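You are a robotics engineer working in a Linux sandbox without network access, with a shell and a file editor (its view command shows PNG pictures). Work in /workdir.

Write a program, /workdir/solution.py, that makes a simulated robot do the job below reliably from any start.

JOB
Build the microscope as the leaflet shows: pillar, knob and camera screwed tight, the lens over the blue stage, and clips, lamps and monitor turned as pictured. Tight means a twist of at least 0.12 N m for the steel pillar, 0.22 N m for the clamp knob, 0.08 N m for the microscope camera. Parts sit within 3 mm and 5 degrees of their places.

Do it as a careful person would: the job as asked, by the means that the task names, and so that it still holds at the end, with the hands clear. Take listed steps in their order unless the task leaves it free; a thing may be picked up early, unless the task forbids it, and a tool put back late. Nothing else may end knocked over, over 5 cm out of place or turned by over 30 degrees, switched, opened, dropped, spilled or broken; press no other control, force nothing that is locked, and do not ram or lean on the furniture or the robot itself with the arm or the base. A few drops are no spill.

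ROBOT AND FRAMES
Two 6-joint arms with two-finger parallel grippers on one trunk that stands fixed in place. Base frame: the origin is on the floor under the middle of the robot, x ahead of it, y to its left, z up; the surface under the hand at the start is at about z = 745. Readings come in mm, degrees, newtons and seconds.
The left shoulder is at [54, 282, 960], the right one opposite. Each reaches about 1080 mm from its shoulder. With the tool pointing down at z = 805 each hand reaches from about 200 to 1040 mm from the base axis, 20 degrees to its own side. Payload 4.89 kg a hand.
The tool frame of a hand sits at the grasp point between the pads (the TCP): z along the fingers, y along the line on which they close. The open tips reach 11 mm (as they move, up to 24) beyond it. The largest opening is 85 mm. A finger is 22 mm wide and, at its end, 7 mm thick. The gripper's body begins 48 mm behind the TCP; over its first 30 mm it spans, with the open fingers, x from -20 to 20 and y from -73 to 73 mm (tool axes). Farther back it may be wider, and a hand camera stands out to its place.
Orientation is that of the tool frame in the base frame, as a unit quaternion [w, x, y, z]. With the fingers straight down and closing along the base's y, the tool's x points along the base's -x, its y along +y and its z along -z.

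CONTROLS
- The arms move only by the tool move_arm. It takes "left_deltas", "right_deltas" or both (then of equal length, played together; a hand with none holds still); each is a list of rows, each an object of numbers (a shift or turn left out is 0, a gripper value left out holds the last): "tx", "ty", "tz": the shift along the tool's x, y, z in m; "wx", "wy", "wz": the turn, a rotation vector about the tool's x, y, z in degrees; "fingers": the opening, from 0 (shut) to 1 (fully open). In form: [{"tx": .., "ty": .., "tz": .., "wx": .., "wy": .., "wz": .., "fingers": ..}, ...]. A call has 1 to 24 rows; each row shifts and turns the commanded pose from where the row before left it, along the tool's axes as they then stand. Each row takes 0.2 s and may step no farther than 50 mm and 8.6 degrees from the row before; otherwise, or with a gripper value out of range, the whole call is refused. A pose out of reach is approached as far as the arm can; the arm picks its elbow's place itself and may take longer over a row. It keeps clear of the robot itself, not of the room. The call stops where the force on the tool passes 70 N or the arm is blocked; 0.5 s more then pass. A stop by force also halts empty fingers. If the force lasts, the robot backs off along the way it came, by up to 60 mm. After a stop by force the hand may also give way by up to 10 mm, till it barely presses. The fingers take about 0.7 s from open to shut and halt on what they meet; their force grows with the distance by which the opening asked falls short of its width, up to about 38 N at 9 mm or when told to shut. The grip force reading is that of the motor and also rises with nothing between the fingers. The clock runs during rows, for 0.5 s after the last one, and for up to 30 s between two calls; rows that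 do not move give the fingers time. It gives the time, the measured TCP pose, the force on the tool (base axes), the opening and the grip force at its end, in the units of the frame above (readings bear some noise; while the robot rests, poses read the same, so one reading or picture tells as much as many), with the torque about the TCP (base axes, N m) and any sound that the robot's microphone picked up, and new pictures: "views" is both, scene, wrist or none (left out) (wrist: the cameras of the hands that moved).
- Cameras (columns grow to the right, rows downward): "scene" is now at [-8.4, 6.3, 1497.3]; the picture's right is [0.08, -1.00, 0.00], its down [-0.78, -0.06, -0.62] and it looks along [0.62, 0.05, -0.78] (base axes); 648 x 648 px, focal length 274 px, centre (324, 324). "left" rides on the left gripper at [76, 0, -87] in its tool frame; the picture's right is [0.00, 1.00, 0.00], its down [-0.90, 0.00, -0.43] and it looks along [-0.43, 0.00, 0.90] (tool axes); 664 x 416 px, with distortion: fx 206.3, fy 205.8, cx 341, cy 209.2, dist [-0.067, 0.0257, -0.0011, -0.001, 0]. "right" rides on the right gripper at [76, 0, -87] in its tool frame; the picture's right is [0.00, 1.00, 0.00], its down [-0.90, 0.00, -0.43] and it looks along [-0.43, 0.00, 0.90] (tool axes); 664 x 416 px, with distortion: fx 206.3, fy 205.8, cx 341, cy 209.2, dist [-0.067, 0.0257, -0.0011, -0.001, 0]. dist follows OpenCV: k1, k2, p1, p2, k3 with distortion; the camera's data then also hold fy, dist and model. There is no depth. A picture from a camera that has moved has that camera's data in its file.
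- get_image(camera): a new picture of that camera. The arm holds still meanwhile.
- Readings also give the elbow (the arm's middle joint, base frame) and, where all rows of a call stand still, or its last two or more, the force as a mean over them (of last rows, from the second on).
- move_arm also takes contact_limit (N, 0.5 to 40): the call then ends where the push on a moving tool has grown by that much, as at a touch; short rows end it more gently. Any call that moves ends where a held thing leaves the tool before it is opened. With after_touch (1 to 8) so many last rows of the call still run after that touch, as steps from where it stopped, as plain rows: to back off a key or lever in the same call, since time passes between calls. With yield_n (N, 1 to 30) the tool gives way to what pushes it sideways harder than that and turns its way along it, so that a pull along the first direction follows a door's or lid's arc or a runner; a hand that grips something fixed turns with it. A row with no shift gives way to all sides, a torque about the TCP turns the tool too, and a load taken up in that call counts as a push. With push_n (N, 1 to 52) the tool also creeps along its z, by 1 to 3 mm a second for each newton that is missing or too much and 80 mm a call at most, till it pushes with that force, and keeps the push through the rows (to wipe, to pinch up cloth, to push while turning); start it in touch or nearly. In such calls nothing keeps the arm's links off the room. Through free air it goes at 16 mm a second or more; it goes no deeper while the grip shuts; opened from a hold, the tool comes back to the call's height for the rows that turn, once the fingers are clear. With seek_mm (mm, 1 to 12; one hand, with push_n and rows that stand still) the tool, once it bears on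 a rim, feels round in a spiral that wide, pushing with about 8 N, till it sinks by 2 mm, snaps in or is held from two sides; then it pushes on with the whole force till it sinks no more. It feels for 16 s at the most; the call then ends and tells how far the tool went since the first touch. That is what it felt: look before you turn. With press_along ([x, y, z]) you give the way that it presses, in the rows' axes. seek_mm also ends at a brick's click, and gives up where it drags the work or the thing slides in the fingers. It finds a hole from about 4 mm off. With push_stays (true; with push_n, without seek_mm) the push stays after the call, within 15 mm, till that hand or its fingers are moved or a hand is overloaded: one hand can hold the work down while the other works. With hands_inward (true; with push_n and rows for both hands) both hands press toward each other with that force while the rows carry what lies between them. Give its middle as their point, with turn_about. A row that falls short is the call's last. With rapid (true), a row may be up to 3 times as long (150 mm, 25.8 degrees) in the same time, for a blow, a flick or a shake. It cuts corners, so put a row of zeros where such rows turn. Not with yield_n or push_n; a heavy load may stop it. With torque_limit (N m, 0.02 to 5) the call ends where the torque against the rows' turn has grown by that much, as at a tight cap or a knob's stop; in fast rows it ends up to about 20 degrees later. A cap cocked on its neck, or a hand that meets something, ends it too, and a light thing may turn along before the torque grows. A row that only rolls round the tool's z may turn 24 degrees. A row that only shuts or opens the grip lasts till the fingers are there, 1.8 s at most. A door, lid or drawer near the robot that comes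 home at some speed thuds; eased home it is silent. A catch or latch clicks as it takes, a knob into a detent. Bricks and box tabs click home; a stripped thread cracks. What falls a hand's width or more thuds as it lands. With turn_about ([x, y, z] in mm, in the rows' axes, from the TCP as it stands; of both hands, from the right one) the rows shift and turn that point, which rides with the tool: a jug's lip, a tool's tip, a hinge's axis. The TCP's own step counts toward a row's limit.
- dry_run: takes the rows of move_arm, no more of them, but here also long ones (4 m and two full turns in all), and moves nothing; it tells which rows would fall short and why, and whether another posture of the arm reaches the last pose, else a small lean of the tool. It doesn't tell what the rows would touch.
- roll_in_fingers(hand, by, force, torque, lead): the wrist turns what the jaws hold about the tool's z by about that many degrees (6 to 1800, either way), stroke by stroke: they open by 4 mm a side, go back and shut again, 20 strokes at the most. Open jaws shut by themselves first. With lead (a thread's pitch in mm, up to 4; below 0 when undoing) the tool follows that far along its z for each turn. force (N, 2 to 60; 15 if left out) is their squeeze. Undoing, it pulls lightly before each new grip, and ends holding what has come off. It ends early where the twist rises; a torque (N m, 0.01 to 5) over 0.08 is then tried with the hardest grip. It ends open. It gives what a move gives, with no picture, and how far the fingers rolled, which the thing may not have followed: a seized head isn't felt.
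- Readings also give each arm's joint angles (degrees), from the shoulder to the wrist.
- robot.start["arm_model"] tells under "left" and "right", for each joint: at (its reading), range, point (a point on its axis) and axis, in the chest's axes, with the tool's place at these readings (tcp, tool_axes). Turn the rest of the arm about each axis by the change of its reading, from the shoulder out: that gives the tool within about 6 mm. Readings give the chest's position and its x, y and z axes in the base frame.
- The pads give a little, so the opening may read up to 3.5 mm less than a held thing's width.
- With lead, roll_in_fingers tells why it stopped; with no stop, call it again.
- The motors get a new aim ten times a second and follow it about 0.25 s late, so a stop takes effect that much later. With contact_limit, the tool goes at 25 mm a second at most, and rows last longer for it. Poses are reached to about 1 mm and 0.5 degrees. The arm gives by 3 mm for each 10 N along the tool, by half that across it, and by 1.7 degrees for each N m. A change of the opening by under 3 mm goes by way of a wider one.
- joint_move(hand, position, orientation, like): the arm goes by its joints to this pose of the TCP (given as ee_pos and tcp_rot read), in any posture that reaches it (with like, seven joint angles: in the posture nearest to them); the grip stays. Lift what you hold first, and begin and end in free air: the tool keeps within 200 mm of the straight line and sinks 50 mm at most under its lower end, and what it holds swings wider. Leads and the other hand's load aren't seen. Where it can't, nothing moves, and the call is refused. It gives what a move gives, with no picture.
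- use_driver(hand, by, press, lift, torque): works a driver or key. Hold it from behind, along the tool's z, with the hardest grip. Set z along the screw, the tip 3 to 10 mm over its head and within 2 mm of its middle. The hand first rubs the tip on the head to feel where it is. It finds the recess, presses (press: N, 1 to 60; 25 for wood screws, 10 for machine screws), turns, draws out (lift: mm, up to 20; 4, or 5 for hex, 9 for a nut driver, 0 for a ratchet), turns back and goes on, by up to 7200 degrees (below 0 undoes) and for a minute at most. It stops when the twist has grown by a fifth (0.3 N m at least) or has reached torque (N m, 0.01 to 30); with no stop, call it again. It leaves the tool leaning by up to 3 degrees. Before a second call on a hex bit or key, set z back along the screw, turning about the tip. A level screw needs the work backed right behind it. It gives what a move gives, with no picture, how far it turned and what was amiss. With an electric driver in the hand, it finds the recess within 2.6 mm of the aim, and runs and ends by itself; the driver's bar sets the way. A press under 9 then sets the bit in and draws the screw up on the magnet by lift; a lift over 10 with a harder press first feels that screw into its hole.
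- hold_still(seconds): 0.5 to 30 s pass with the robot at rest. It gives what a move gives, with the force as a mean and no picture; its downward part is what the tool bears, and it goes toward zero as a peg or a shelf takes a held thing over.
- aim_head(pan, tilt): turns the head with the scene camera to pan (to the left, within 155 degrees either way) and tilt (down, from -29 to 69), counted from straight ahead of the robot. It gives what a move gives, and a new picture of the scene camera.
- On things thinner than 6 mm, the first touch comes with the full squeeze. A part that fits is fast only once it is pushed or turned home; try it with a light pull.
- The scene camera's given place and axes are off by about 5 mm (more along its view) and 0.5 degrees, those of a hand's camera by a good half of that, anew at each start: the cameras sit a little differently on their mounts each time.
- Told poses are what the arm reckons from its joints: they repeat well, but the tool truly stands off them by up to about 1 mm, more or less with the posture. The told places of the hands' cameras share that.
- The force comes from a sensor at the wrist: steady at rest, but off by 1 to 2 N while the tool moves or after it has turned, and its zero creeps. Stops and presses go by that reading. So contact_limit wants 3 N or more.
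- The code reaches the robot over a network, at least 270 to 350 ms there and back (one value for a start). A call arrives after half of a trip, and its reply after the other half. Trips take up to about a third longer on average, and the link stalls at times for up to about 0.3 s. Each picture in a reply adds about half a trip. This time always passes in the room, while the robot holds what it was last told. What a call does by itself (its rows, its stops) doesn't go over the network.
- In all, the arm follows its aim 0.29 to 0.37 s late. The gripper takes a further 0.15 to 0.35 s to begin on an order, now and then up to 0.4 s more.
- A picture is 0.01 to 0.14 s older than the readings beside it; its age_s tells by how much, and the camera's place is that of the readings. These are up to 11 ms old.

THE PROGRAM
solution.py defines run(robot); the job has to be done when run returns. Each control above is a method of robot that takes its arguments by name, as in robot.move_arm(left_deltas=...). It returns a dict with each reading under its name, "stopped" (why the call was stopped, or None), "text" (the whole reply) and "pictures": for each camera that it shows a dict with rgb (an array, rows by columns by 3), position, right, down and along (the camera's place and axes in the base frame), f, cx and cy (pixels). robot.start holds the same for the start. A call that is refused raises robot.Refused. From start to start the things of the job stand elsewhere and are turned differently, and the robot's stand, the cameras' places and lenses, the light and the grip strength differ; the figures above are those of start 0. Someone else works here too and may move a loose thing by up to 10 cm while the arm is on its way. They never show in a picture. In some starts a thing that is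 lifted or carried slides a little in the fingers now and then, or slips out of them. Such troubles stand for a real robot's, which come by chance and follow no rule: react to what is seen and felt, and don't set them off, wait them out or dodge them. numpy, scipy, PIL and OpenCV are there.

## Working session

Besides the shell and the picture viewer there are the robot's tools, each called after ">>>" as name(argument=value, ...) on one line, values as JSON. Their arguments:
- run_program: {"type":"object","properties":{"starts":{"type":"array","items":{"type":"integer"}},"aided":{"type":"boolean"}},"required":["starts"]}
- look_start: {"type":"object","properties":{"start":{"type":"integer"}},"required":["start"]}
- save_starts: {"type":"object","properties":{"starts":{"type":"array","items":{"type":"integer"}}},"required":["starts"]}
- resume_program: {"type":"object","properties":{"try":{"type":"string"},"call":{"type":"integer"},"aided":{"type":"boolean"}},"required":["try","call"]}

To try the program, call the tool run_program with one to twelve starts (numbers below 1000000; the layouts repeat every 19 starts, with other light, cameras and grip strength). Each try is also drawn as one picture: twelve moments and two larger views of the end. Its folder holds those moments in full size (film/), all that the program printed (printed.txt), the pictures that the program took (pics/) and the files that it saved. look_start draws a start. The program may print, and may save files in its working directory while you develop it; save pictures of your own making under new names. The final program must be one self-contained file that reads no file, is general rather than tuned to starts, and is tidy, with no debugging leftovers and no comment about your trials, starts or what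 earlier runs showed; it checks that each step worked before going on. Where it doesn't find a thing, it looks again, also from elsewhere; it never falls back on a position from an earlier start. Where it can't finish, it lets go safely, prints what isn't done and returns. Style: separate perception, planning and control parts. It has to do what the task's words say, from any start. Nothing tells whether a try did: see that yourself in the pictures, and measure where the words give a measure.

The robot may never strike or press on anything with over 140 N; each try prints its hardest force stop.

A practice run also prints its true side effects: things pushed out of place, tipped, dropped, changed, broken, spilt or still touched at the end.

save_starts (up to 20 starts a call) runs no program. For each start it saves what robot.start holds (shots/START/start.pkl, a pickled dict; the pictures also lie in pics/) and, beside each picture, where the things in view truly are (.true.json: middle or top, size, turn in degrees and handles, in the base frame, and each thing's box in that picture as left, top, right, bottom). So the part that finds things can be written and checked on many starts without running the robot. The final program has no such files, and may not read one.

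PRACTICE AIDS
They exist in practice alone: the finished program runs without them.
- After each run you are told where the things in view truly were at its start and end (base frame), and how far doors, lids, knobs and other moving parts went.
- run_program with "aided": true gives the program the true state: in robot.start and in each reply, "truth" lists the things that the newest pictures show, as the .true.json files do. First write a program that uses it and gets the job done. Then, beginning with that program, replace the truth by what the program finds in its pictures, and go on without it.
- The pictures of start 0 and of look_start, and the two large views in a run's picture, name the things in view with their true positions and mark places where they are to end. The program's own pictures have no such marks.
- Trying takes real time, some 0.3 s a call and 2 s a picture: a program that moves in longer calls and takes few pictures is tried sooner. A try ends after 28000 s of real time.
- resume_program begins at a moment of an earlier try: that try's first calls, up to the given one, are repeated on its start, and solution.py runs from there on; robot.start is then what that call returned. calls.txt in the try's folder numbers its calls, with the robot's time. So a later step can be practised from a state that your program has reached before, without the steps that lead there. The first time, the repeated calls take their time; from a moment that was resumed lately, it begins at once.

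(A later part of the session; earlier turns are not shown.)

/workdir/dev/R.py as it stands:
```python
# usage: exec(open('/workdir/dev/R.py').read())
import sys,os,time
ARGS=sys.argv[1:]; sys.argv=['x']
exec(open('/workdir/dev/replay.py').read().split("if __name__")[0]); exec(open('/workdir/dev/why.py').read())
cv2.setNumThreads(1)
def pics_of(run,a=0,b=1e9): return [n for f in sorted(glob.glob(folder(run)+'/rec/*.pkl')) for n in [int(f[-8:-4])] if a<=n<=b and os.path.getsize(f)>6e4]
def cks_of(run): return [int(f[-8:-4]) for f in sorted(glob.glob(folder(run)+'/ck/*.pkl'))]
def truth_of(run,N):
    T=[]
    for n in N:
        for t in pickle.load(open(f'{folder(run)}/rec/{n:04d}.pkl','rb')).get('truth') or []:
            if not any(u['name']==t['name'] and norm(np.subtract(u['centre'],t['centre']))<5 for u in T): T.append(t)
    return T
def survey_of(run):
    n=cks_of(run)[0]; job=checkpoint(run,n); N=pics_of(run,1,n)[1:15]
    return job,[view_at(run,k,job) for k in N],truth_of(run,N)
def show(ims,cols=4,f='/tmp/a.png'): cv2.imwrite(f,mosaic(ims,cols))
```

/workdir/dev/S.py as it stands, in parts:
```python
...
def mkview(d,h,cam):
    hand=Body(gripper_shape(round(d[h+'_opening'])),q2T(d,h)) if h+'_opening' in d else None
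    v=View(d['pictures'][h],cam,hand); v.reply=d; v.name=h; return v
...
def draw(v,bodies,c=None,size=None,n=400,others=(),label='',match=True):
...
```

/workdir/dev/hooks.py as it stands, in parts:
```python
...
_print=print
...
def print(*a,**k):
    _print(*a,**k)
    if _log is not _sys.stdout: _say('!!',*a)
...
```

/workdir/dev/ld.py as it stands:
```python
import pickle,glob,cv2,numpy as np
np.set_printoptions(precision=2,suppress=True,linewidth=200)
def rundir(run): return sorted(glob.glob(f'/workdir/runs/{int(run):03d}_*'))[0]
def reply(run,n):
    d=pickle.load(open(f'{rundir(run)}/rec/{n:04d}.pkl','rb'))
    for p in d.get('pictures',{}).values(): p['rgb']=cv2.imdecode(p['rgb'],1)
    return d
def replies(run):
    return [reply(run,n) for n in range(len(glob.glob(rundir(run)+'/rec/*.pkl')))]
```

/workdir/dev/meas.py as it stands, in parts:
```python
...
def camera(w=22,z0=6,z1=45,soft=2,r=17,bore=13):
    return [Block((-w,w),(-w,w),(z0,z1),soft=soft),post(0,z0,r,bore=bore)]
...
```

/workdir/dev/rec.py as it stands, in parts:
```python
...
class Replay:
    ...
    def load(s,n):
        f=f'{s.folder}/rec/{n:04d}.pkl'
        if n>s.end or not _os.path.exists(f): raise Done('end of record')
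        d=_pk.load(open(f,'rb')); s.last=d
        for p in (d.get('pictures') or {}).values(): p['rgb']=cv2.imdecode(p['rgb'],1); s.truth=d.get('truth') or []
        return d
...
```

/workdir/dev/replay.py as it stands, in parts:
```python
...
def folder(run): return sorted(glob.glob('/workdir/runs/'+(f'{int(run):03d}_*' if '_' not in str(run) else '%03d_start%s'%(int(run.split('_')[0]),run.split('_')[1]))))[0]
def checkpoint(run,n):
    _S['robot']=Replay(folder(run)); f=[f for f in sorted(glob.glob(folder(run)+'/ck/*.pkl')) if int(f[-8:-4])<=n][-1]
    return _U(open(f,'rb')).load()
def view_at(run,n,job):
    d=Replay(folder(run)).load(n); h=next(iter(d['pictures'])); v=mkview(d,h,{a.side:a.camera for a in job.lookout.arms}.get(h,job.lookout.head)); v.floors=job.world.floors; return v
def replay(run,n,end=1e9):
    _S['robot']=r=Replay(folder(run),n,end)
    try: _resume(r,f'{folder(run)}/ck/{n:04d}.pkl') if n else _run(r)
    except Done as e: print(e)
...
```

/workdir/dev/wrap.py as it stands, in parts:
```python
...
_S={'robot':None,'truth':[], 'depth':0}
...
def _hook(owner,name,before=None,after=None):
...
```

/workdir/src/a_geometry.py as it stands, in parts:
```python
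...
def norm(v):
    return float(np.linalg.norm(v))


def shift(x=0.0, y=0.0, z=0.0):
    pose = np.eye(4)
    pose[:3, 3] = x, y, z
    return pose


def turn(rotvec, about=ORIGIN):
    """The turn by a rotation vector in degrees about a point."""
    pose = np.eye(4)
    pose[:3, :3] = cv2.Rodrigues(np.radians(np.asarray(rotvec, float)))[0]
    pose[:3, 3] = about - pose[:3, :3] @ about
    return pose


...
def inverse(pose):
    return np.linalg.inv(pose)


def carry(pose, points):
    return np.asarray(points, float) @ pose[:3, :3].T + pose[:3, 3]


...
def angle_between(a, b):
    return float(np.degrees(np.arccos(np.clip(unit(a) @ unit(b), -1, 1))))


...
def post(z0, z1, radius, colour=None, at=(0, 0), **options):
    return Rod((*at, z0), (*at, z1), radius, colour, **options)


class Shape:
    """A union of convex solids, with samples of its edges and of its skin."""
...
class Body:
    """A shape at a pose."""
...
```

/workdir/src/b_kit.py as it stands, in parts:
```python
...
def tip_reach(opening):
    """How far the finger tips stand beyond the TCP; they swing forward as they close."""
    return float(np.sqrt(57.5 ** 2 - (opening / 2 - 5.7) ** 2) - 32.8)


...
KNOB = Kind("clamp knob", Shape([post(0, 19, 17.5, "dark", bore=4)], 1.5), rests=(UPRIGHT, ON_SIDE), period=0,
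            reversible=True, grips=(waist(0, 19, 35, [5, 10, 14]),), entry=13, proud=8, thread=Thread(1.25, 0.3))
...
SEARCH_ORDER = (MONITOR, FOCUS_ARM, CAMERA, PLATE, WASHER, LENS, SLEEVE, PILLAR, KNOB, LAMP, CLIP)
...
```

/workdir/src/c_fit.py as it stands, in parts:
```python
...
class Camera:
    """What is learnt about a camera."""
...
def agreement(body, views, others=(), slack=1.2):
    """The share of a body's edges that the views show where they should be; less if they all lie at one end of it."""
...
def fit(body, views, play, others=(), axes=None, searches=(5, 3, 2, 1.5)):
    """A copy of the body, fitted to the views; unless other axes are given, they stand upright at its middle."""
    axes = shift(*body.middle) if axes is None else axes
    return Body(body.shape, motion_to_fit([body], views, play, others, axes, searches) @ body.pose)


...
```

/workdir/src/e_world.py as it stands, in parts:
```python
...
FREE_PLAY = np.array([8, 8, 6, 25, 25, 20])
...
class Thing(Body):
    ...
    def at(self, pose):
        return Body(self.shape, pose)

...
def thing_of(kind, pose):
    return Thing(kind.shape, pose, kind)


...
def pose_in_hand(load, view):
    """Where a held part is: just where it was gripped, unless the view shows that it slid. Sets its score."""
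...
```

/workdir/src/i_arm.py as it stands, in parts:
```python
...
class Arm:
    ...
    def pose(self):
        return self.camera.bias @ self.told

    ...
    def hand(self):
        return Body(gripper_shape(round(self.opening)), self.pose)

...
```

```bash
cd /workdir && cat dev/replay.py | head -60; for s in 39 40 41 42 43 45; do echo == $s; grep -n -A14 "==  clamp knob" runs/015_start$s/trace.txt | head -16 | cut -c1-170; done
```

```text
# python3 dev/replay.py RUN FROM [TO]
import sys; sys.path.insert(0,'/workdir/dev')
exec(open('/workdir/dev/S.py').read()); exec(compile(open('/workdir/dev/wrap.py').read(),'wrap.py','exec'))
from rec import Replay, Done
def folder(run): return sorted(glob.glob('/workdir/runs/'+(f'{int(run):03d}_*' if '_' not in str(run) else '%03d_start%s'%(int(run.split('_')[0]),run.split('_')[1]))))[0]
def checkpoint(run,n):
    _S['robot']=Replay(folder(run)); f=[f for f in sorted(glob.glob(folder(run)+'/ck/*.pkl')) if int(f[-8:-4])<=n][-1]
    return _U(open(f,'rb')).load()
def view_at(run,n,job):
    d=Replay(folder(run)).load(n); h=next(iter(d['pictures'])); v=mkview(d,h,{a.side:a.camera for a in job.lookout.arms}.get(h,job.lookout.head)); v.floors=job.world.floors; return v
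def replay(run,n,end=1e9):
    _S['robot']=r=Replay(folder(run),n,end)
    try: _resume(r,f'{folder(run)}/ck/{n:04d}.pkl') if n else _run(r)
    except Done as e: print(e)
if __name__=='__main__': replay(sys.argv[1],*map(int,sys.argv[2:]))
== 39
148: 406 ==  clamp knob cpu77
149- 408 examine  clamp knob sc0.56 tilt0 err[ 0.5 -0.7  0.3] truetilt0
150- 410 plan left lean0 w35 cont14 costs 0.0 0.0 0.0 open 47 47 0.2s
151- 414 confirm  clamp knob sc0.58 tilt0 err[ 0.6 -0.5  0.2] truetilt0 [ 0.2 0.2 -0.2 0. 0. 0. ]
152- 419 pinch 35 35.3 [-0.1 -0.3  0.2]
153- 422   in hand 0.53 [-4.8 -0.4 6.2 -0.1 -5. 4. ]
154- 422   track focus arm 0.57 [-0. -0.1 0.5 -0. -0. -0. ]
155- 424   in hand 0.55 [ 0.2 0. 0. -0. 0.1 -1.8]
156- 424   track focus arm 0.57 [ 0.1 0. -0.3 -0. -0. -0. ]
157- 426   touch 2.3 short [-0.4  0.1  1.5]
158- 426 lowered 8.8 force [-0.4  0.1  1.5]
159- 433 seated  clamp knob sc0.18 tilt0 err[ 46.  -10.3  26.9] truetilt178 off seat [-0. -0. 8.3 -0. 0. 90. ]
160- 440 seated  clamp knob sc0.21 tilt0 err[ 46.  -10.3  25.4] truetilt178 off seat [ 0.1 -0. 7.3 -0. 0. 90. ]
161- 445 stock  clamp knob sc0.26 tilt84 err[  68.8    4.8 -110.5] truetilt178; missing []
162- 450 examine  clamp knob sc0.34 tilt88 err[  65.3   -4.1 -116.3] truetilt178
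--
== 40
157: 431 ==  clamp knob cpu79
158- 435 examine  clamp knob sc0.63 tilt0 err[-0.4 -1.6  0.4] truetilt0
159- 437 plan right lean0 w35 cont14 costs 0.0 0.0 0.0 open 47 47 0.3s
160- 440 confirm  clamp knob sc0.65 tilt0 err[-0.3 -1.5  0.2] truetilt0 [ 0.1 0.1 -0.2 0. -0. -0. ]
161- 445 pinch 35 34.0 [-0.2 -0.1  0.6]
162- 449   in hand 0.55 [-4.5 -0.2 5.7 -0. -4.8 2.5]
163- 449   track focus arm 0.59 [-0.3 0.2 0.9 -0. -0. 0.1]
164- 451   in hand 0.54 [ 0.4 0. 0. -0. 0.1 -0.1]
165- 451   track focus arm 0.58 [-0.5 -0.4 0.1 -0. -0. 0.1]
166- 453 lowered 8.6 force [-1.6 -0.6  5.1]
167- 460 seated  clamp knob sc0.19 tilt0 err[41.9 25.5 26.6] truetilt178 off seat [-0. -0.1 8.1 -0. -0. 15. ]
168- 467 seated  clamp knob sc0.22 tilt0 err[41.8 25.7 23.7] truetilt178 off seat [-0. -0. 6. -0. -0. 15.]
169- 472 stock  clamp knob sc0.37 tilt88 err[  66.2   -1.8 -124.5] truetilt178; missing []
170- 477 examine  clamp knob sc0.30 tilt88 err[  67.4   -3.6 -123.7] truetilt178
171- 477 stock  clamp knob sc0.37 tilt88 err[  61.5   20.5 -123. ] truetilt178; missing []
--
== 41
142: 381 ==  clamp knob cpu73
143- 385 examine  clamp knob sc0.52 tilt10 err[ 1.4  0.3 -2. ] truetilt0
144- 387 plan right lean0 w35 cont14 costs 0.1 0.0 0.0 open 47 47 0.1s
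145- 390 confirm  clamp knob sc0.45 tilt10 err[ 1.4  0.4 -2. ] truetilt0 [ 0. 0.1 -0.1 -0. 0. -0. ]
146- 395 pinch 35 35.5 [ 0.3 -0.8  2.7]
147- 398   in hand 0.43 [-7.6 -0.2 7.7 0.1 5.7 2.4]
148- 398   track focus arm 0.55 [ 0.3 0.2 -0.1 -0. -0. 0.5]
149- 400   in hand 0.42 [-0. -0. -0. 0. -0. 1.7]
150- 400   track focus arm 0.57 [ 0.1 0.3 0. -0. -0. 0.2]
151- 402 lowered 6.8 force [0.8 0.4 0.5]
152- 406   MOVED spot lamp [-1. -1.  0.] yaw 12.0 tilt 3 3
153- 409 seated  clamp knob sc0.19 tilt0 err[ 28.7 127.4 164.1] truetilt0 off seat [-0. -0. 6. -0. 0. 45.]
154- 416 seated  clamp knob sc0.27 tilt0 err[ 28.7 127.1 162.1] truetilt0 off seat [ 0.1 -0.1 4.4 -0. 0. 45. ]
155- 418 plan right lean0 w35 cont14 costs 0.0 0.0 0.0 open 47 47 0.1s
156- 421   track clamp knob 0.28 [ 0.1 -0.1 -0.3 -0. -0. -0. ]
== 42
158: 453 ==  clamp knob cpu93
159- 457 examine  clamp knob sc0.56 tilt0 err[ 0.7 -0.1  0.4] truetilt0
160- 459 plan right lean0 w35 cont14 costs 0.0 0.0 0.0 open 47 47 0.2s
161- 462 confirm  clamp knob sc0.60 tilt0 err[ 0.8 -0.1  0.2] truetilt0 [ 0.1 0. -0.2 0. -0. 0. ]
162- 467 pinch 35 35.4 [ 0.  -0.2  0. ]
163- 471   in hand 0.50 [ -4.1 0.1 5.3 0.3 -3.7 -26.3]
164- 471   track focus arm 0.49 [-0.4 0.2 0.5 -0. -0. 0.3]
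165- 473   in hand 0.54 [ 0.3 0. 0. -0. 0. -2.6]
166- 473   track focus arm 0.56 [-0.2 0.1 -0.4 0. -0. -0.2]
167- 475   touch 2.7 short [0.  0.2 0.9]
168- 475 lowered 9.1 force [0.  0.2 0.9]
169- 482 seated  clamp knob sc0.21 tilt0 err[45.5 10.2 25.8] truetilt178 off seat [ 0. -0. 7.6 0. 0. 0. ]
170- 489 seated  clamp knob sc0.22 tilt0 err[45.6  9.9 24.2] truetilt178 off seat [0.1 0. 6.2 0. 0. 0. ]
171- 494 stock  clamp knob sc0.28 tilt0 err[  69.9    8.9 -121.3] truetilt178; missing []
172- 498 examine  clamp knob sc0.24 tilt33 err[  65.6    7.6 -111.5] truetilt178
--
== 43
191: 560 ==  clamp knob cpu90
192- 564 examine  clamp knob sc0.55 tilt0 err[0.6 0.4 0.4] truetilt0
193- 566 plan right lean0 w35 cont14 costs 0.0 0.0 0.0 open 47 47 0.2s
194- 569 confirm  clamp knob sc0.54 tilt0 err[0.7 0.4 0.3] truetilt0 [ 0.1 -0. -0.1 0. -0. -0. ]
195- 574 pinch 35 35.7 [-0.4 -0.2  0.3]
196- 577   in hand 0.55 [-3.6 0.4 5.2 0. -4.3 -4. ]
197- 577   track focus arm 0.63 [-0. -0.1 0.4 -0. -0. 0.1]
198- 579   in hand 0.52 [-0.2 0. -0. 0. -0.1 0.5]
199- 579   track focus arm 0.62 [ 0.1 -0.1 0. -0. -0. 0. ]
200- 581 lowered 8.8 force [-0.7 -0.2  4.1]
201- 588 seated  clamp knob sc0.18 tilt0 err[266.9 422.3 911.6] truetilt0 off seat [-0. 0. 8. -0. 0. 45.]
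202- 595 seated  clamp knob sc0.24 tilt0 err[266.9 422.2 909.5] truetilt0 off seat [ 0. 0. 6.2 -0. 0. 45. ]
203- 597 plan right lean0 w35 cont14 costs 0.0 0.0 0.0 open 47 47 0.2s
204- 600   track clamp knob 0.26 [ 0. -0.1 -0.3 -0. -0. 0. ]
205- 604 !! Mishap: it turns too hard, or the strokes slip, at about 0.12 N m.
== 45
137: 383 ==  clamp knob cpu71
138- 387 examine  clamp knob sc0.56 tilt0 err[-0.1 -0.2  0.3] truetilt0
139- 389 plan right lean0 w35 cont14 costs 0.0 0.0 0.0 open 47 47 0.2s
140- 392 confirm  clamp knob sc0.61 tilt0 err[-0.2 -0.2 -0.1] truetilt0 [-0.1 -0. -0.4 0. -0. 0. ]
141- 397 pinch 35 34.8 [ 0.3 -0.1  0.4]
142- 401   in hand 0.43 [-0. -0. 0. 0. 0.2 -0. ]
143- 401   track focus arm 0.57 [ 0.1 0.1 -0.5 -0. -0. 0.2]
144- 403   in hand 0.42 [-0.2 0. -0. -0. 0.1 0.1]
145- 403   track focus arm 0.59 [-0. -0.1 -0.1 -0. -0. 0. ]
146- 405   touch 2.2 short [-0.4 -0.4 -0.1]
147- 405 lowered 8.6 force [-0.4 -0.4 -0.1]
148- 412 seated  clamp knob sc0.59 tilt0 err[ 0.  -0.8 -1.5] truetilt0 off seat [-0.1 -0.1 8.3 -0. 0. 30. ]
149- 414 plan right lean0 w35 cont14 costs 0.0 0.0 0.0 open 47 47 0.1s
150- 418   track clamp knob 0.58 [-0.2 0. 0. -0. -0. -0. ]
151- 422 roll False 720.0 [ 0.8  0.2 -2.3]
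```

```bash
cd /workdir && export OMP_NUM_THREADS=1 && cat dev/S.py | head -50; cat > /tmp/k1.py <<'E'
exec(open('/workdir/dev/R.py').read())
for run,n in (('15_39',422),('15_40',449),('15_42',471),('15_43',577),('15_45',401)):
    job=checkpoint(run,n); v=view_at(run,n,job)
    d=Replay(folder(run)).load(n)
    t=[t for t in d['truth'] if 'knob' in t['name']]
    print(run,[ (carry(inverse(v.hand.pose),u['centre']),u['tilt'],u.get('size')) for u in t], tip_reach(35))
E
python3 /tmp/k1.py
```

```text
# loads the solution's sources as one module, plus dev helpers
import glob as _g, sys
sys.path.insert(0,'/workdir/dev')
for _f in sorted(_g.glob('/workdir/src/*.py')): exec(compile(open(_f).read(),_f,'exec'))
from ld import *
from vw import grid as mosaic, gam
def q2T(d,h):
    q=d[h+'_tcp_rot']; T=shift(*d[h+'_ee_pos']); T[:3,:3]=Rotation.from_quat([q[1],q[2],q[3],q[0]]).as_matrix(); return T
def mkview(d,h,cam):
    hand=Body(gripper_shape(round(d[h+'_opening'])),q2T(d,h)) if h+'_opening' in d else None
    v=View(d['pictures'][h],cam,hand); v.reply=d; v.name=h; return v
def fileview(run,n,cams):
    import json
    f=_g.glob(f'{rundir(run)}/pics/{n:03d}_*.png')[0]; h=f.split('_')[-1][:-4]
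    p=json.load(open(f[:-4]+'.json')); p['rgb']=cv2.imread(f)[:,:,::-1].copy()
    T=told_pose(p)@turn(-90*Z)@turn(25.5*Y)@shift(-76,0,86.5)
    v=View(p,cams[h],Body(gripper_shape(85),T)); v.name=h; return v
def draw(v,bodies,c=None,size=None,n=400,others=(),label='',match=True):
    c=bodies[0].middle if c is None else np.array(c,float); size=size or bodies[0].shape.reach*2.4
    a=unit(c-v.eye); d=norm(c-v.eye); r=np.cross(a,Z)
    if norm(r)<0.3: r=-v.pose[:3,0]-a*(-v.pose[:3,0]@a)
    r=unit(r); dn=np.cross(a,r); u=(np.arange(n)-(n-1)/2)*size/n
    im=gam(sample(v.rgb,v.project(c+u[None,:,None]*r+u[:,None,None]*dn),cv2.INTER_CUBIC)[:,:,::-1]).copy()
    for b in bodies:
        o=Outline(b,v,[x for x in others if x is not b])
        if not o.count: continue
        o.match(2); q=o.points-v.eye; z=q@a
        for x,y,m,ql in zip(q@r/z*d*n/size+(n-1)/2,q@dn/z*d*n/size+(n-1)/2,o.miss,o.quality):
            if abs(x)<5000 and abs(y)<5000: cv2.circle(im,(int(x*16),int(y*16)),14,(0,255,0) if (abs(m)<0.7 and ql>0.3) or not match else (0,0,255),-1,cv2.LINE_AA,4)
    cv2.putText(im,label,(3,13),0,0.45,(0,255,255),1)
    return im
15_39 [(array([ 0.5, -0.1, 18.3]), 0, [36.0, 34.0, 19.0])] 23.476193901151497
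15_40 [(array([-0.8,  1. , 18.3]), 0, [36.0, 34.0, 19.0])] 23.476193901151497
15_42 [(array([ 0.8,  0.6, 18.3]), 0, [36.0, 34.0, 19.0])] 23.476193901151497
15_43 [(array([ 0.5,  0. , 18.8]), 0, [36.0, 34.0, 19.0])] 23.476193901151497
15_45 [(array([-0.2,  0.2, 18.2]), 0, [36.0, 34.0, 19.0])] 23.476193901151497
```

```bash
cd /workdir && export OMP_NUM_THREADS=1 && cat > /tmp/k1.py <<'E'
exec(open('/workdir/dev/R.py').read())
ims=[]
for run,n in (('15_39',422),('15_43',577)):
    job=checkpoint(run,n); v=view_at(run,n,job)
    d=Replay(folder(run)).load(n)
    th=thing_of(KNOB,v.hand.pose@shift(0,0,18.3+9.5)@turn(180*X))
    p=pose_in_hand(th,v)
    ims+=[draw(v,[],c=th.middle,size=70,n=420),draw(v,[th],c=th.middle,size=70,n=420,label='%.2f'%agreement(th,[v])),draw(v,[th.at(p)],c=th.middle,size=70,n=420,label='%.2f'%agreement(th.at(p),[v]))]
show(ims,3)
E
python3 /tmp/k1.py
```

```text
   0   in hand 0.53 [-5.2 -0.4 5.7 -0.2 -4.9 4.6]
   0   in hand 0.55 [-3.9 0.4 5.4 0.1 -4.3 -4.2]
```

View /tmp/a.png

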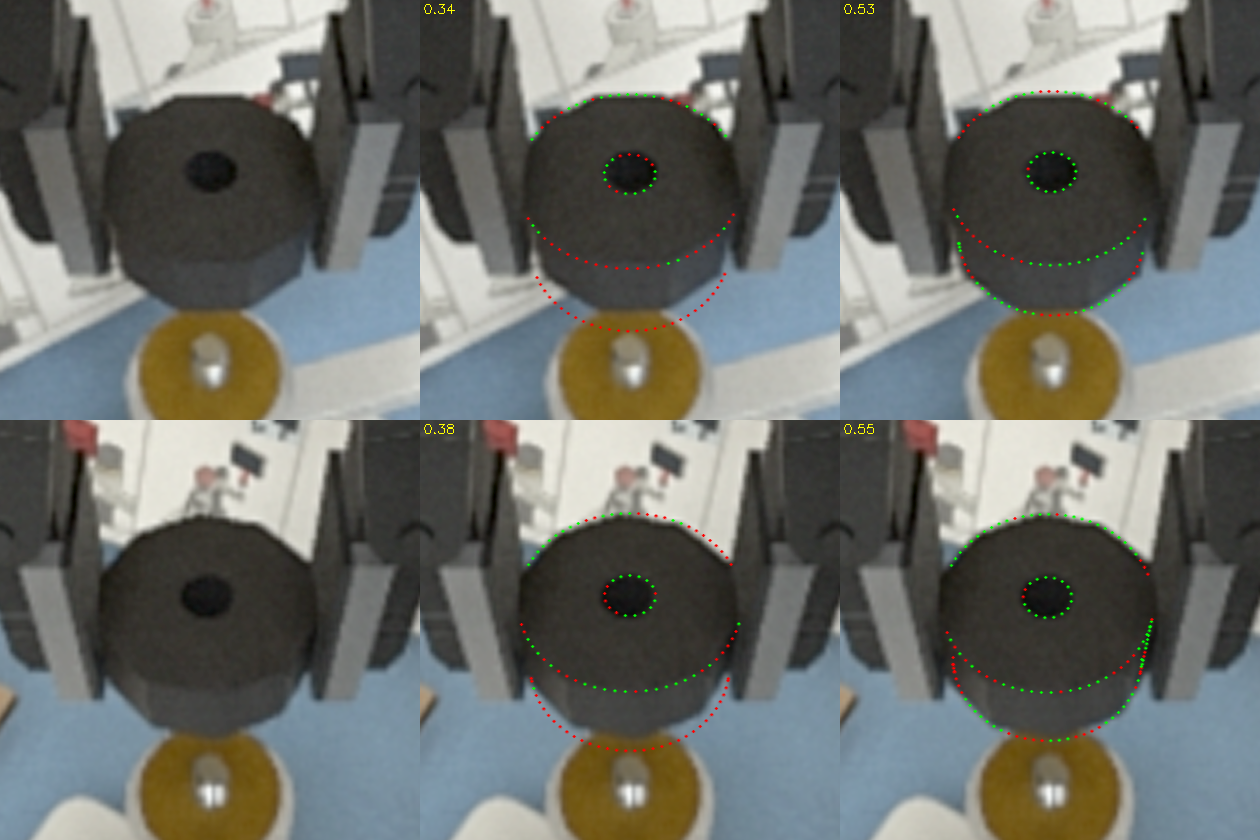

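```bash
cd /workdir && export OMP_NUM_THREADS=1 && cat > /tmp/k1.py <<'E'
exec(open('/workdir/dev/R.py').read())
ims=[]
for run,a,b in (('15_39',427,441),('15_42',476,490)):
    job=checkpoint(run,a)
    for n in pics_of(run,a,b)[:4]:
        v=view_at(run,n,job)
        t=[t for t in truth_of(run,[n]) if 'knob' in t['name']]
        if not t: continue
        th=thing_of(KNOB,shift(*t[0]['centre'])@shift(z=-9.5))
        ims+=[draw(v,[],c=th.middle,size=70,n=330,label=str(n))]
        print(t[0]['centre'],t[0]['yaw'])
show(ims,4)
E
python3 /tmp/k1.py
```

```text
[625.0, 37.0, 894.0] -2.0
[625.0, 37.0, 894.0] -2.0
[625.0, 37.0, 894.0] -2.0
[625.0, 37.0, 894.0] -2.0
[434.0, 59.0, 894.0] 176.0
[434.0, 59.0, 894.0] 176.0
[434.0, 59.0, 894.0] 176.0
[434.0, 59.0, 894.0] 176.0
```

View /tmp/a.png

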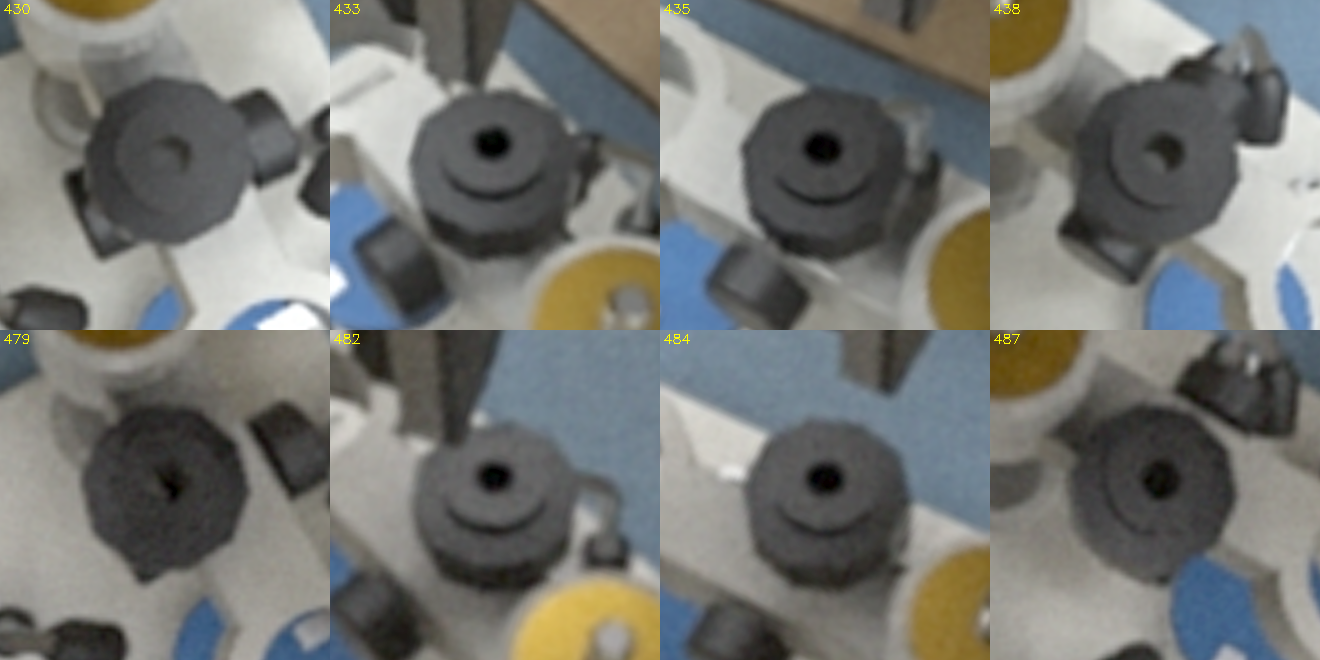

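```bash
cd /workdir && export OMP_NUM_THREADS=1 && cat > /tmp/k2.py <<'E'
exec(open('/workdir/dev/R.py').read())
sets=[]
for run,a,b in (('15_39',427,441),('15_42',476,490),('15_40',454,468)):
    job=checkpoint(run,a); N=pics_of(run,a,b)
    V=[view_at(run,n,job) for n in N]; t=[t for t in truth_of(run,N) if 'knob' in t['name']][0]
    sets.append((V,shift(*t['centre'])@turn(180*X)@shift(z=-9.5),FREE_PLAY/3))
for run,n in (('15_39',422),('15_40',449),('15_42',471),('15_43',577),('15_45',401)):
    job=checkpoint(run,n); v=view_at(run,n,job)
    sets.append(([v],v.hand.pose@shift(0,0,18.4+9.5)@turn(180*X),np.array([.7,.7,.3,.01,.01,.01])))
for h,r,R in [(h,11,17.5) for h in (3,4,4.5,5,6)]+[(5,r,17.5) for r in (9,10,10.5,12)]+[(5,11,R) for R in (16.9,17.2,17.8)]:
    sh=Shape([post(0,h,r,'dark',bore=4,rims='a'),post(h,19,R,'dark',bore=4)],1.5)
    print(h,r,R,np.round([100*agreement(fit(Body(sh,p),V,pl),V) for V,p,pl in sets]))
E
python3 /tmp/k2.py; grep -h -B0 "in hand" runs/01[45]*/trace.txt | awk '{print}' | python3 -c "
import sys,re
n=0
for l in sys.stdin:
    v=[float(x) for x in re.findall(r'-?\d+\.\d*',l)]
    n+=1
print(n)"; for f in runs/01[45]*/trace.txt; do python3 - $f <<'E'
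import sys,re
k='';pl=''
for l in open(sys.argv[1]):
    if ' == ' in l: k=l.split('==')[1].split('cpu')[0].strip()
    if ' plan ' in l: pl=l.split()[3] if len(l.split())>3 else ''
    if 'in hand' in l:
        v=[float(x) for x in re.findall(r'-?\d+\.\d*',l)]
        if (max(map(abs,v[1:4]))>1.0 or abs(v[5])>2) and 'knob' not in k: print(sys.argv[1][5:16],k,pl,l.strip())
E
done
```

```text
3 11 17.5 [55. 54. 61. 48. 52. 42. 51. 45.]
4 11 17.5 [59. 58. 65. 55. 59. 50. 57. 46.]
4.5 11 17.5 [60. 60. 66. 58. 61. 53. 60. 48.]
5 11 17.5 [61. 61. 67. 60. 63. 55. 61. 52.]
6 11 17.5 [61. 62. 67. 59. 62. 55. 61. 55.]
5 9 17.5 [52. 56. 57. 60. 63. 55. 61. 52.]
5 10 17.5 [58. 60. 63. 60. 63. 55. 61. 52.]
5 10.5 17.5 [61. 61. 66. 60. 63. 55. 61. 52.]
5 12 17.5 [55. 57. 62. 60. 63. 55. 61. 52.]
5 11 16.9 [57. 60. 64. 55. 58. 54. 58. 59.]
5 11 17.2 [60. 62. 67. 60. 63. 57. 63. 59.]
5 11 17.8 [58. 56. 62. 54. 56. 45. 53. 41.]
377
014_start50 stage plate lean0 51   in hand 0.70 [-1.6 0.1 0.1 -0.3 2.5 -3.2]
014_start50 spacer sleeve lean0 273   in hand 0.71 [-1.1 -0.3 1.7 -0. 0.4 2.3]
014_start52 stage plate lean0 51   in hand 0.70 [-1. 0. 1.5 0.1 0.5 -0.3]
014_start52 stage clip lean0 79   in hand 0.63 [ 0.7 0.3 1.5 -0.2 -3.8 3.1]
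015_start38 spot lamp lean45 234   in hand 0.55 [-0.1 -0.2 -2.3 -1.2 -0.3 0.2]
015_start38 spot lamp lean102 291   in hand 0.54 [-4.5 -0.1 6.3 -0.2 4.7 0.9]
015_start38 spot lamp lean45 328   in hand 0.62 [-1.1 -0.2 -2.2 -0.4 -0.6 0.2]
015_start39 stage plate lean0 50   in hand 0.68 [-1. -0.2 2. 0. -0.4 2. ]
015_start39 spot lamp lean45 169   in hand 0.55 [0.8 0. 0.9 0. 2.7 0.1]
015_start39 spot lamp lean90 201   in hand 0.58 [ 0.1 -0.2 -0.3 0.3 2.4 -0. ]
015_start39 spot lamp lean45 225   in hand 0.63 [-0.9 -0. -1.3 0.2 -0.2 1.6]
015_start39 spacer sleeve lean15 334   in hand 0.56 [-4.1 -0.1 14.5 0.2 -0.9 -0.9]
015_start39 focus arm lean0 365   in hand 0.64 [ 0.6 0.8 3.2 -0.1 -0.7 0.1]
015_start40 stage plate lean0 50   in hand 0.68 [-1.2 0.1 1.9 -0.3 -0.5 -4.7]
015_start40 stage clip lean45 141   in hand 0.51 [-1.6 0. 3. -0. -2.6 -1. ]
015_start40 spot lamp lean90 195   in hand 0.47 [ 0.6 -0.1 -3.6 0.1 1.2 0.4]
015_start40 spot lamp lean45 219   in hand 0.59 [-1.1 0. -0.3 -0.7 -0.5 0.3]
015_start41 stage plate lean0 51   in hand 0.70 [-1.1 0. 1.3 0.1 0.3 -0.1]
015_start41 spacer sleeve lean15 308   in hand 0.62 [ 0.1 -0.2 -2.3 0.6 0.6 -3.1]
015_start42 stage plate lean0 51   in hand 0.68 [-0.9 0.1 1.2 -0.3 0.9 -1.1]
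015_start42 stage clip lean0 81   in hand 0.55 [-5.5 -0.4 6.9 0.3 -0.6 4.1]
015_start42 spot lamp lean45 220   in hand 0.44 [-0.6 -0. -1.9 -0.1 -2.1 -0. ]
015_start42 spot lamp lean60 273   in hand 0.48 [-1.3 0.1 -0.6 -1.5 1.2 2.2]
015_start43 stage plate lean0 50   in hand 0.70 [-0.7 0.2 1.8 -0.3 -0.9 -1.4]
015_start43 stage clip lean0 80   in hand 0.60 [-2. -0.1 -0.6 0.1 -4.5 0.6]
015_start43 spot lamp lean90 279   in hand 0.56 [ 1.3 0.4 -2.3 -1.2 2.5 0.5]
015_start43 spot lamp lean45 302   in hand 0.59 [-0.7 0.1 -1.3 0.1 -0.4 1. ]
015_start44 stage plate lean0 53   in hand 0.65 [-0.9 0.1 1.3 0.2 1.6 -0.6]
015_start45 spot lamp lean60 198   in hand 0.60 [-0.7 -0.2 -1.4 -0.2 0.1 0.4]
015_start45 spacer sleeve lean60 290   in hand 0.78 [ 1.4 -0. 2. 0.1 -2. -0.2]
```

```bash
cd /workdir && export OMP_NUM_THREADS=1 && cp -r src /tmp/src015 && cat dev/rec.py && mkdir -p data && cat > dev/dump_hand.py <<'E'
exec(open('/workdir/dev/R.py').read())
_log=open('/dev/null','w')
out=[]
_hook(None,'pose_in_hand',lambda l,v:l.pose.copy(),lambda m,r,l,v:out.append(dict(run=RUN,n=_S['robot'].n-1,kind=l.kind.name,expected=m,found=r,offset=v.camera.offset,bias=v.camera.bias,table=v.camera.table_colour)))
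for RUN in ARGS:
    try: replay(RUN,cks_of(RUN)[0],700)
    except Exception as e: _print('ERR',e)
    pickle.dump(out,open(f'/workdir/data/hand_{RUN}.pkl','wb')); _print(RUN,len(out)); out.clear()
E
(python3 dev/dump_hand.py 15_38 15_39 15_40 15_41 2>&1 | grep -v Mishap | tail -8) & (python3 dev/dump_hand.py 15_42 15_43 15_44 15_45 2>&1 | grep -v Mishap| tail -8); wait
```

```text
import pickle as _pk, os as _os, cv2
class Recorder:
    """dev only: saves every reply"""
    def __init__(s,robot):
        s._r=robot; s.start=robot.start; s.Refused=robot.Refused; s.n=0; s.pics=0; s.truth=[]
        _os.makedirs('rec',exist_ok=True); s._log=open('replies.txt','w'); s._save('start',{},robot.start)
    def _save(s,name,kw,r):
        d=dict(r); d['call']=(name,kw); s.last=r
        if d.get('pictures'):
            s.pics+=1; s.truth=r.get('truth') or []
            for c,p in d['pictures'].items(): p['tag']=s.n
            d['pictures']={c:dict(p,rgb=cv2.imencode('.png',p['rgb'])[1]) for c,p in d['pictures'].items()}
        _pk.dump(d,open(f'rec/{s.n:04d}.pkl','wb'))
        k={a:(b if not a.endswith('deltas') else f'{len(b)} rows') for a,b in kw.items()}
        s._log.write(f'#### {s.n} {name} {k}\n{r.get("text")}\n'); s._log.flush()
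        s.n+=1
    def __getattr__(s,name):
        f=getattr(s._r,name)
        def g(**kw):
            try: r=f(**kw)
            except s.Refused as e:
                s._save(name,kw,dict(text='REFUSED '+str(e),refused=str(e))); raise
            s._save(name,kw,r); return r
        return g
class Done(BaseException): pass
class Replay:
    class Refused(Exception): pass
    def __init__(s,folder,n=0,end=1e9):
        s.folder=folder; s.truth=[]; s.end=end; s.start=s.load(0); s.n=n+1; s.pics=0
    def load(s,n):
        f=f'{s.folder}/rec/{n:04d}.pkl'
        if n>s.end or not _os.path.exists(f): raise Done('end of record')
        d=_pk.load(open(f,'rb')); s.last=d
        for p in (d.get('pictures') or {}).values(): p['rgb']=cv2.imdecode(p['rgb'],1); s.truth=d.get('truth') or []
        return d
    def __getattr__(s,name):
        def g(**kw):
            d=s.load(s.n); s.n+=1
            if d['call'][0]!=name or set(d['call'][1])!=set(kw): raise Done(f'diverged at {s.n-1}')
            return d
        return g
Not done: the focus arm is not in its place.
Not done: the brass washer is not in its place.
Not done: the clamp knob is not in its place.
Not done: the zoom lens is not in its place.
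Not done: the microscope camera is not in its place.
Not done: the small monitor is not in its place.
15_44 6
15_45 27
end of record
15_40 22
Not done: the focus arm is not turned as pictured.
Not done: the clamp knob is not tight.
Not done: the zoom lens is not in its place.
Not done: the microscope camera is not in its place.
Not done: the small monitor is not in its place.
15_41 21
```

```bash
cd /workdir && export OMP_NUM_THREADS=1 && cat > dev/t_hand.py <<'E'
exec(open('/workdir/dev/R.py').read())
_log=open('/dev/null','w')
KN={k.name:k for k in SEARCH_ORDER}
def cases():
    for f in sorted(glob.glob('/workdir/data/hand_*.pkl')):
        last=-9
        for c in pickle.load(open(f,'rb')):
            first=c['n']-last>3; last=c['n']
            d=Replay(folder(c['run'])).load(c['n']); h=next(iter(d['pictures'])); cam=Camera(); cam.offset,cam.bias,cam.table_colour=c['offset'],c['bias'],c['table']
            v=mkview(d,h,cam); th=thing_of(KN[c['kind']],c['expected'])
            T=[t for t in d.get('truth') or [] if t['name'].endswith(c['kind'])]
            t=min(T,key=lambda t:norm(th.middle-t['centre'])) if T else None
            yield c,first,v,th,t
if __name__=='__main__' and not ARGS:
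    rows={}
    for c,first,v,th,t in cases():
        if not first or t is None: continue
        R=v.hand.pose[:3,:3]
        rows.setdefault(c['kind'],[]).append((c['run'],c['n'],(t['centre']-th.middle)@R,(t['centre']-th.at(c['found']).middle)@R,t['tilt'],angle_between(th.pose[:3,2],Z),angle_between(c['found'][:3,2],Z)))
    for k,rs in rows.items():
        _print(k,'median',np.median([r[2] for r in rs],0))
        for r in rs:
            if max(norm(r[2]),norm(r[3]))>1.8: _print('  ',r[0],r[1],'true-exp',r[2],'true-found',r[3],'tilt %d %.0f %.0f'%r[4:])
E
python3 dev/t_hand.py
```

```text
stage plate median [-0.1  0.6  0.1]
   15_39 50 true-exp [1.1 0.1 0.4] true-found [ 2.2  0.3 -1.6] tilt 0 0 1
   15_40 50 true-exp [ 0.5  1.9 -1. ] true-found [ 1.7  1.7 -2.9] tilt 0 0 0
   15_41 51 true-exp [ 0.   0.9 -0.1] true-found [ 1.1  0.9 -1.3] tilt 0 0 1
   15_42 51 true-exp [ 0.3 -0.5 -0.5] true-found [ 1.  -0.7 -1.7] tilt 0 0 1
stage clip median [ 0.2  0.1 -0. ]
   15_38 141 true-exp [-1.4  2.3  0.5] true-found [-1.3  2.1  0.5] tilt 1 0 0
   15_39 111 true-exp [-0.5 -0.9  1.7] true-found [-0.6 -0.6  1.7] tilt 5 0 0
   15_40 79 true-exp [ 0.5  1.9 -0.2] true-found [ 1.3  0.8 -0.2] tilt 1 0 0
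   15_40 141 true-exp [-1.3  0.7  1.3] true-found [ 0.9  0.7 -1.7] tilt 1 0 3
   15_42 81 true-exp [-0.1  1.6 -0.7] true-found [ 5.3  1.  -7.8] tilt 0 0 1
   15_42 156 true-exp [ 1.  -1.5 -0.6] true-found [ 0.6 -1.  -0.6] tilt 0 0 0
   15_43 80 true-exp [-2.8  0.  -1.3] true-found [0.1 0.3 0.5] tilt 5 0 5
spot lamp median [ 0.   0.2 -0.4]
   15_38 291 true-exp [0.1 0.3 0.3] true-found [ 4.1  0.6 -7.4] tilt 99 99 95
   15_38 328 true-exp [-1.2 -1.2 -1.3] true-found [-0.2 -0.9  0.7] tilt 1 0 1
   15_39 201 true-exp [ 2.4  0.3 -0.2] true-found [2.1 0.5 1. ] tilt 90 90 88
   15_40 195 true-exp [-1.3 -1.7  0.2] true-found [-2.  -1.3  3.2] tilt 91 90 91
   15_40 219 true-exp [ 0.6  1.1 -0.9] true-found [ 1.6  1.1 -0.9] tilt 0 0 0
   15_40 251 true-exp [-1.4  0.9  0.1] true-found [-1.6  0.8  0.1] tilt 1 0 0
   15_41 141 true-exp [-1.8 -1.  -0.3] true-found [-1.3 -0.8 -0.4] tilt 90 90 90
   15_41 165 true-exp [1.  0.1 0.4] true-found [1.8 0.3 0.5] tilt 1 0 1
   15_42 192 true-exp [ 0.9 -0.3 -1.2] true-found [ 1.5 -0.1 -1.2] tilt 88 90 90
   15_42 273 true-exp [-0.4  0.2 -2.5] true-found [ 0.4 -0.8 -1.7] tilt 4 0 2
   15_43 279 true-exp [-0.6  0.9 -0.5] true-found [-2.4  0.4  0.9] tilt 90 90 92
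   15_43 352 true-exp [-0.6 -0.1  1.4] true-found [-1.1 -0.3  1.4] tilt 1 0 1
steel pillar median [0.2 0.1 0.1]
   15_42 337 true-exp [1.8 0.4 0.1] true-found [1.8 0.2 0.1] tilt 0 0 0
spacer sleeve median [ 0.3  0.5 -0.4]
   15_39 334 true-exp [-4.7  0.8 12.7] true-found [ 0.1  0.9 -1.6] tilt 1 0 1
   15_40 359 true-exp [ 0.4  2.1 -0.5] true-found [ 0.6  1.9 -0.5] tilt 0 0 1
   15_41 308 true-exp [ 1.4  0.6 -4.8] true-found [ 0.8  0.7 -2.6] tilt 0 0 1
   15_45 290 true-exp [ 4.1  0.6 -0.4] true-found [ 3.2  0.7 -2.7] tilt 0 0 2
focus arm median [ 0.5 -0.1  0.9]
   15_39 365 true-exp [1.  0.7 3.6] true-found [ 0.5 -0.1  0.5] tilt 1 0 1
brass washer median [ 0.4  0.5 -0. ]
clamp knob median [ 0.8  0.1 -0.4]
   15_39 422 true-exp [ 1.  -0.1  0.4] true-found [ 6.5  0.3 -5.7] tilt 0 0 5
   15_40 449 true-exp [-0.9  1.  -0.3] true-found [ 4.3  1.2 -6. ] tilt 0 0 5
   15_41 398 true-exp [ 0.8 -0.5 -1.7] true-found [ 7.5 -0.3 -9.3] tilt 10 0 5
   15_42 471 true-exp [ 1.   0.5 -0.4] true-found [ 5.6  0.3 -5.7] tilt 0 0 4
   15_43 577 true-exp [ 0.7 -0.   0.2] true-found [ 5.  -0.4 -5. ] tilt 0 0 4
zoom lens median [-0.1 -0.2  0.4]
microscope camera median [-0.3 -0.2 -0.4]
small monitor median [ 0.4 -0.3 -0.8]
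```

```bash
cd /workdir && export OMP_NUM_THREADS=1 && cat > /tmp/k3.py <<'E'
import sys; sys.argv=['x','no']
exec(open('/workdir/dev/t_hand.py').read())
ims=[]
for c,first,v,th,t in cases():
    if (c['run'],c['n']) in (('15_42',81),('15_38',291),('15_40',50),('15_40',195)):
        s=max(60,th.shape.reach*2.4)
        ims+=[draw(v,[th],c=th.middle,size=s,n=380,label='exp %.2f'%agreement(th,[v])),draw(v,[th.at(c['found'])],c=th.middle,size=s,n=380,label='found %.2f'%agreement(th.at(c['found']),[v]))]
show(ims,4)
E
python3 /tmp/k3.py
```

```text
(no output)
```

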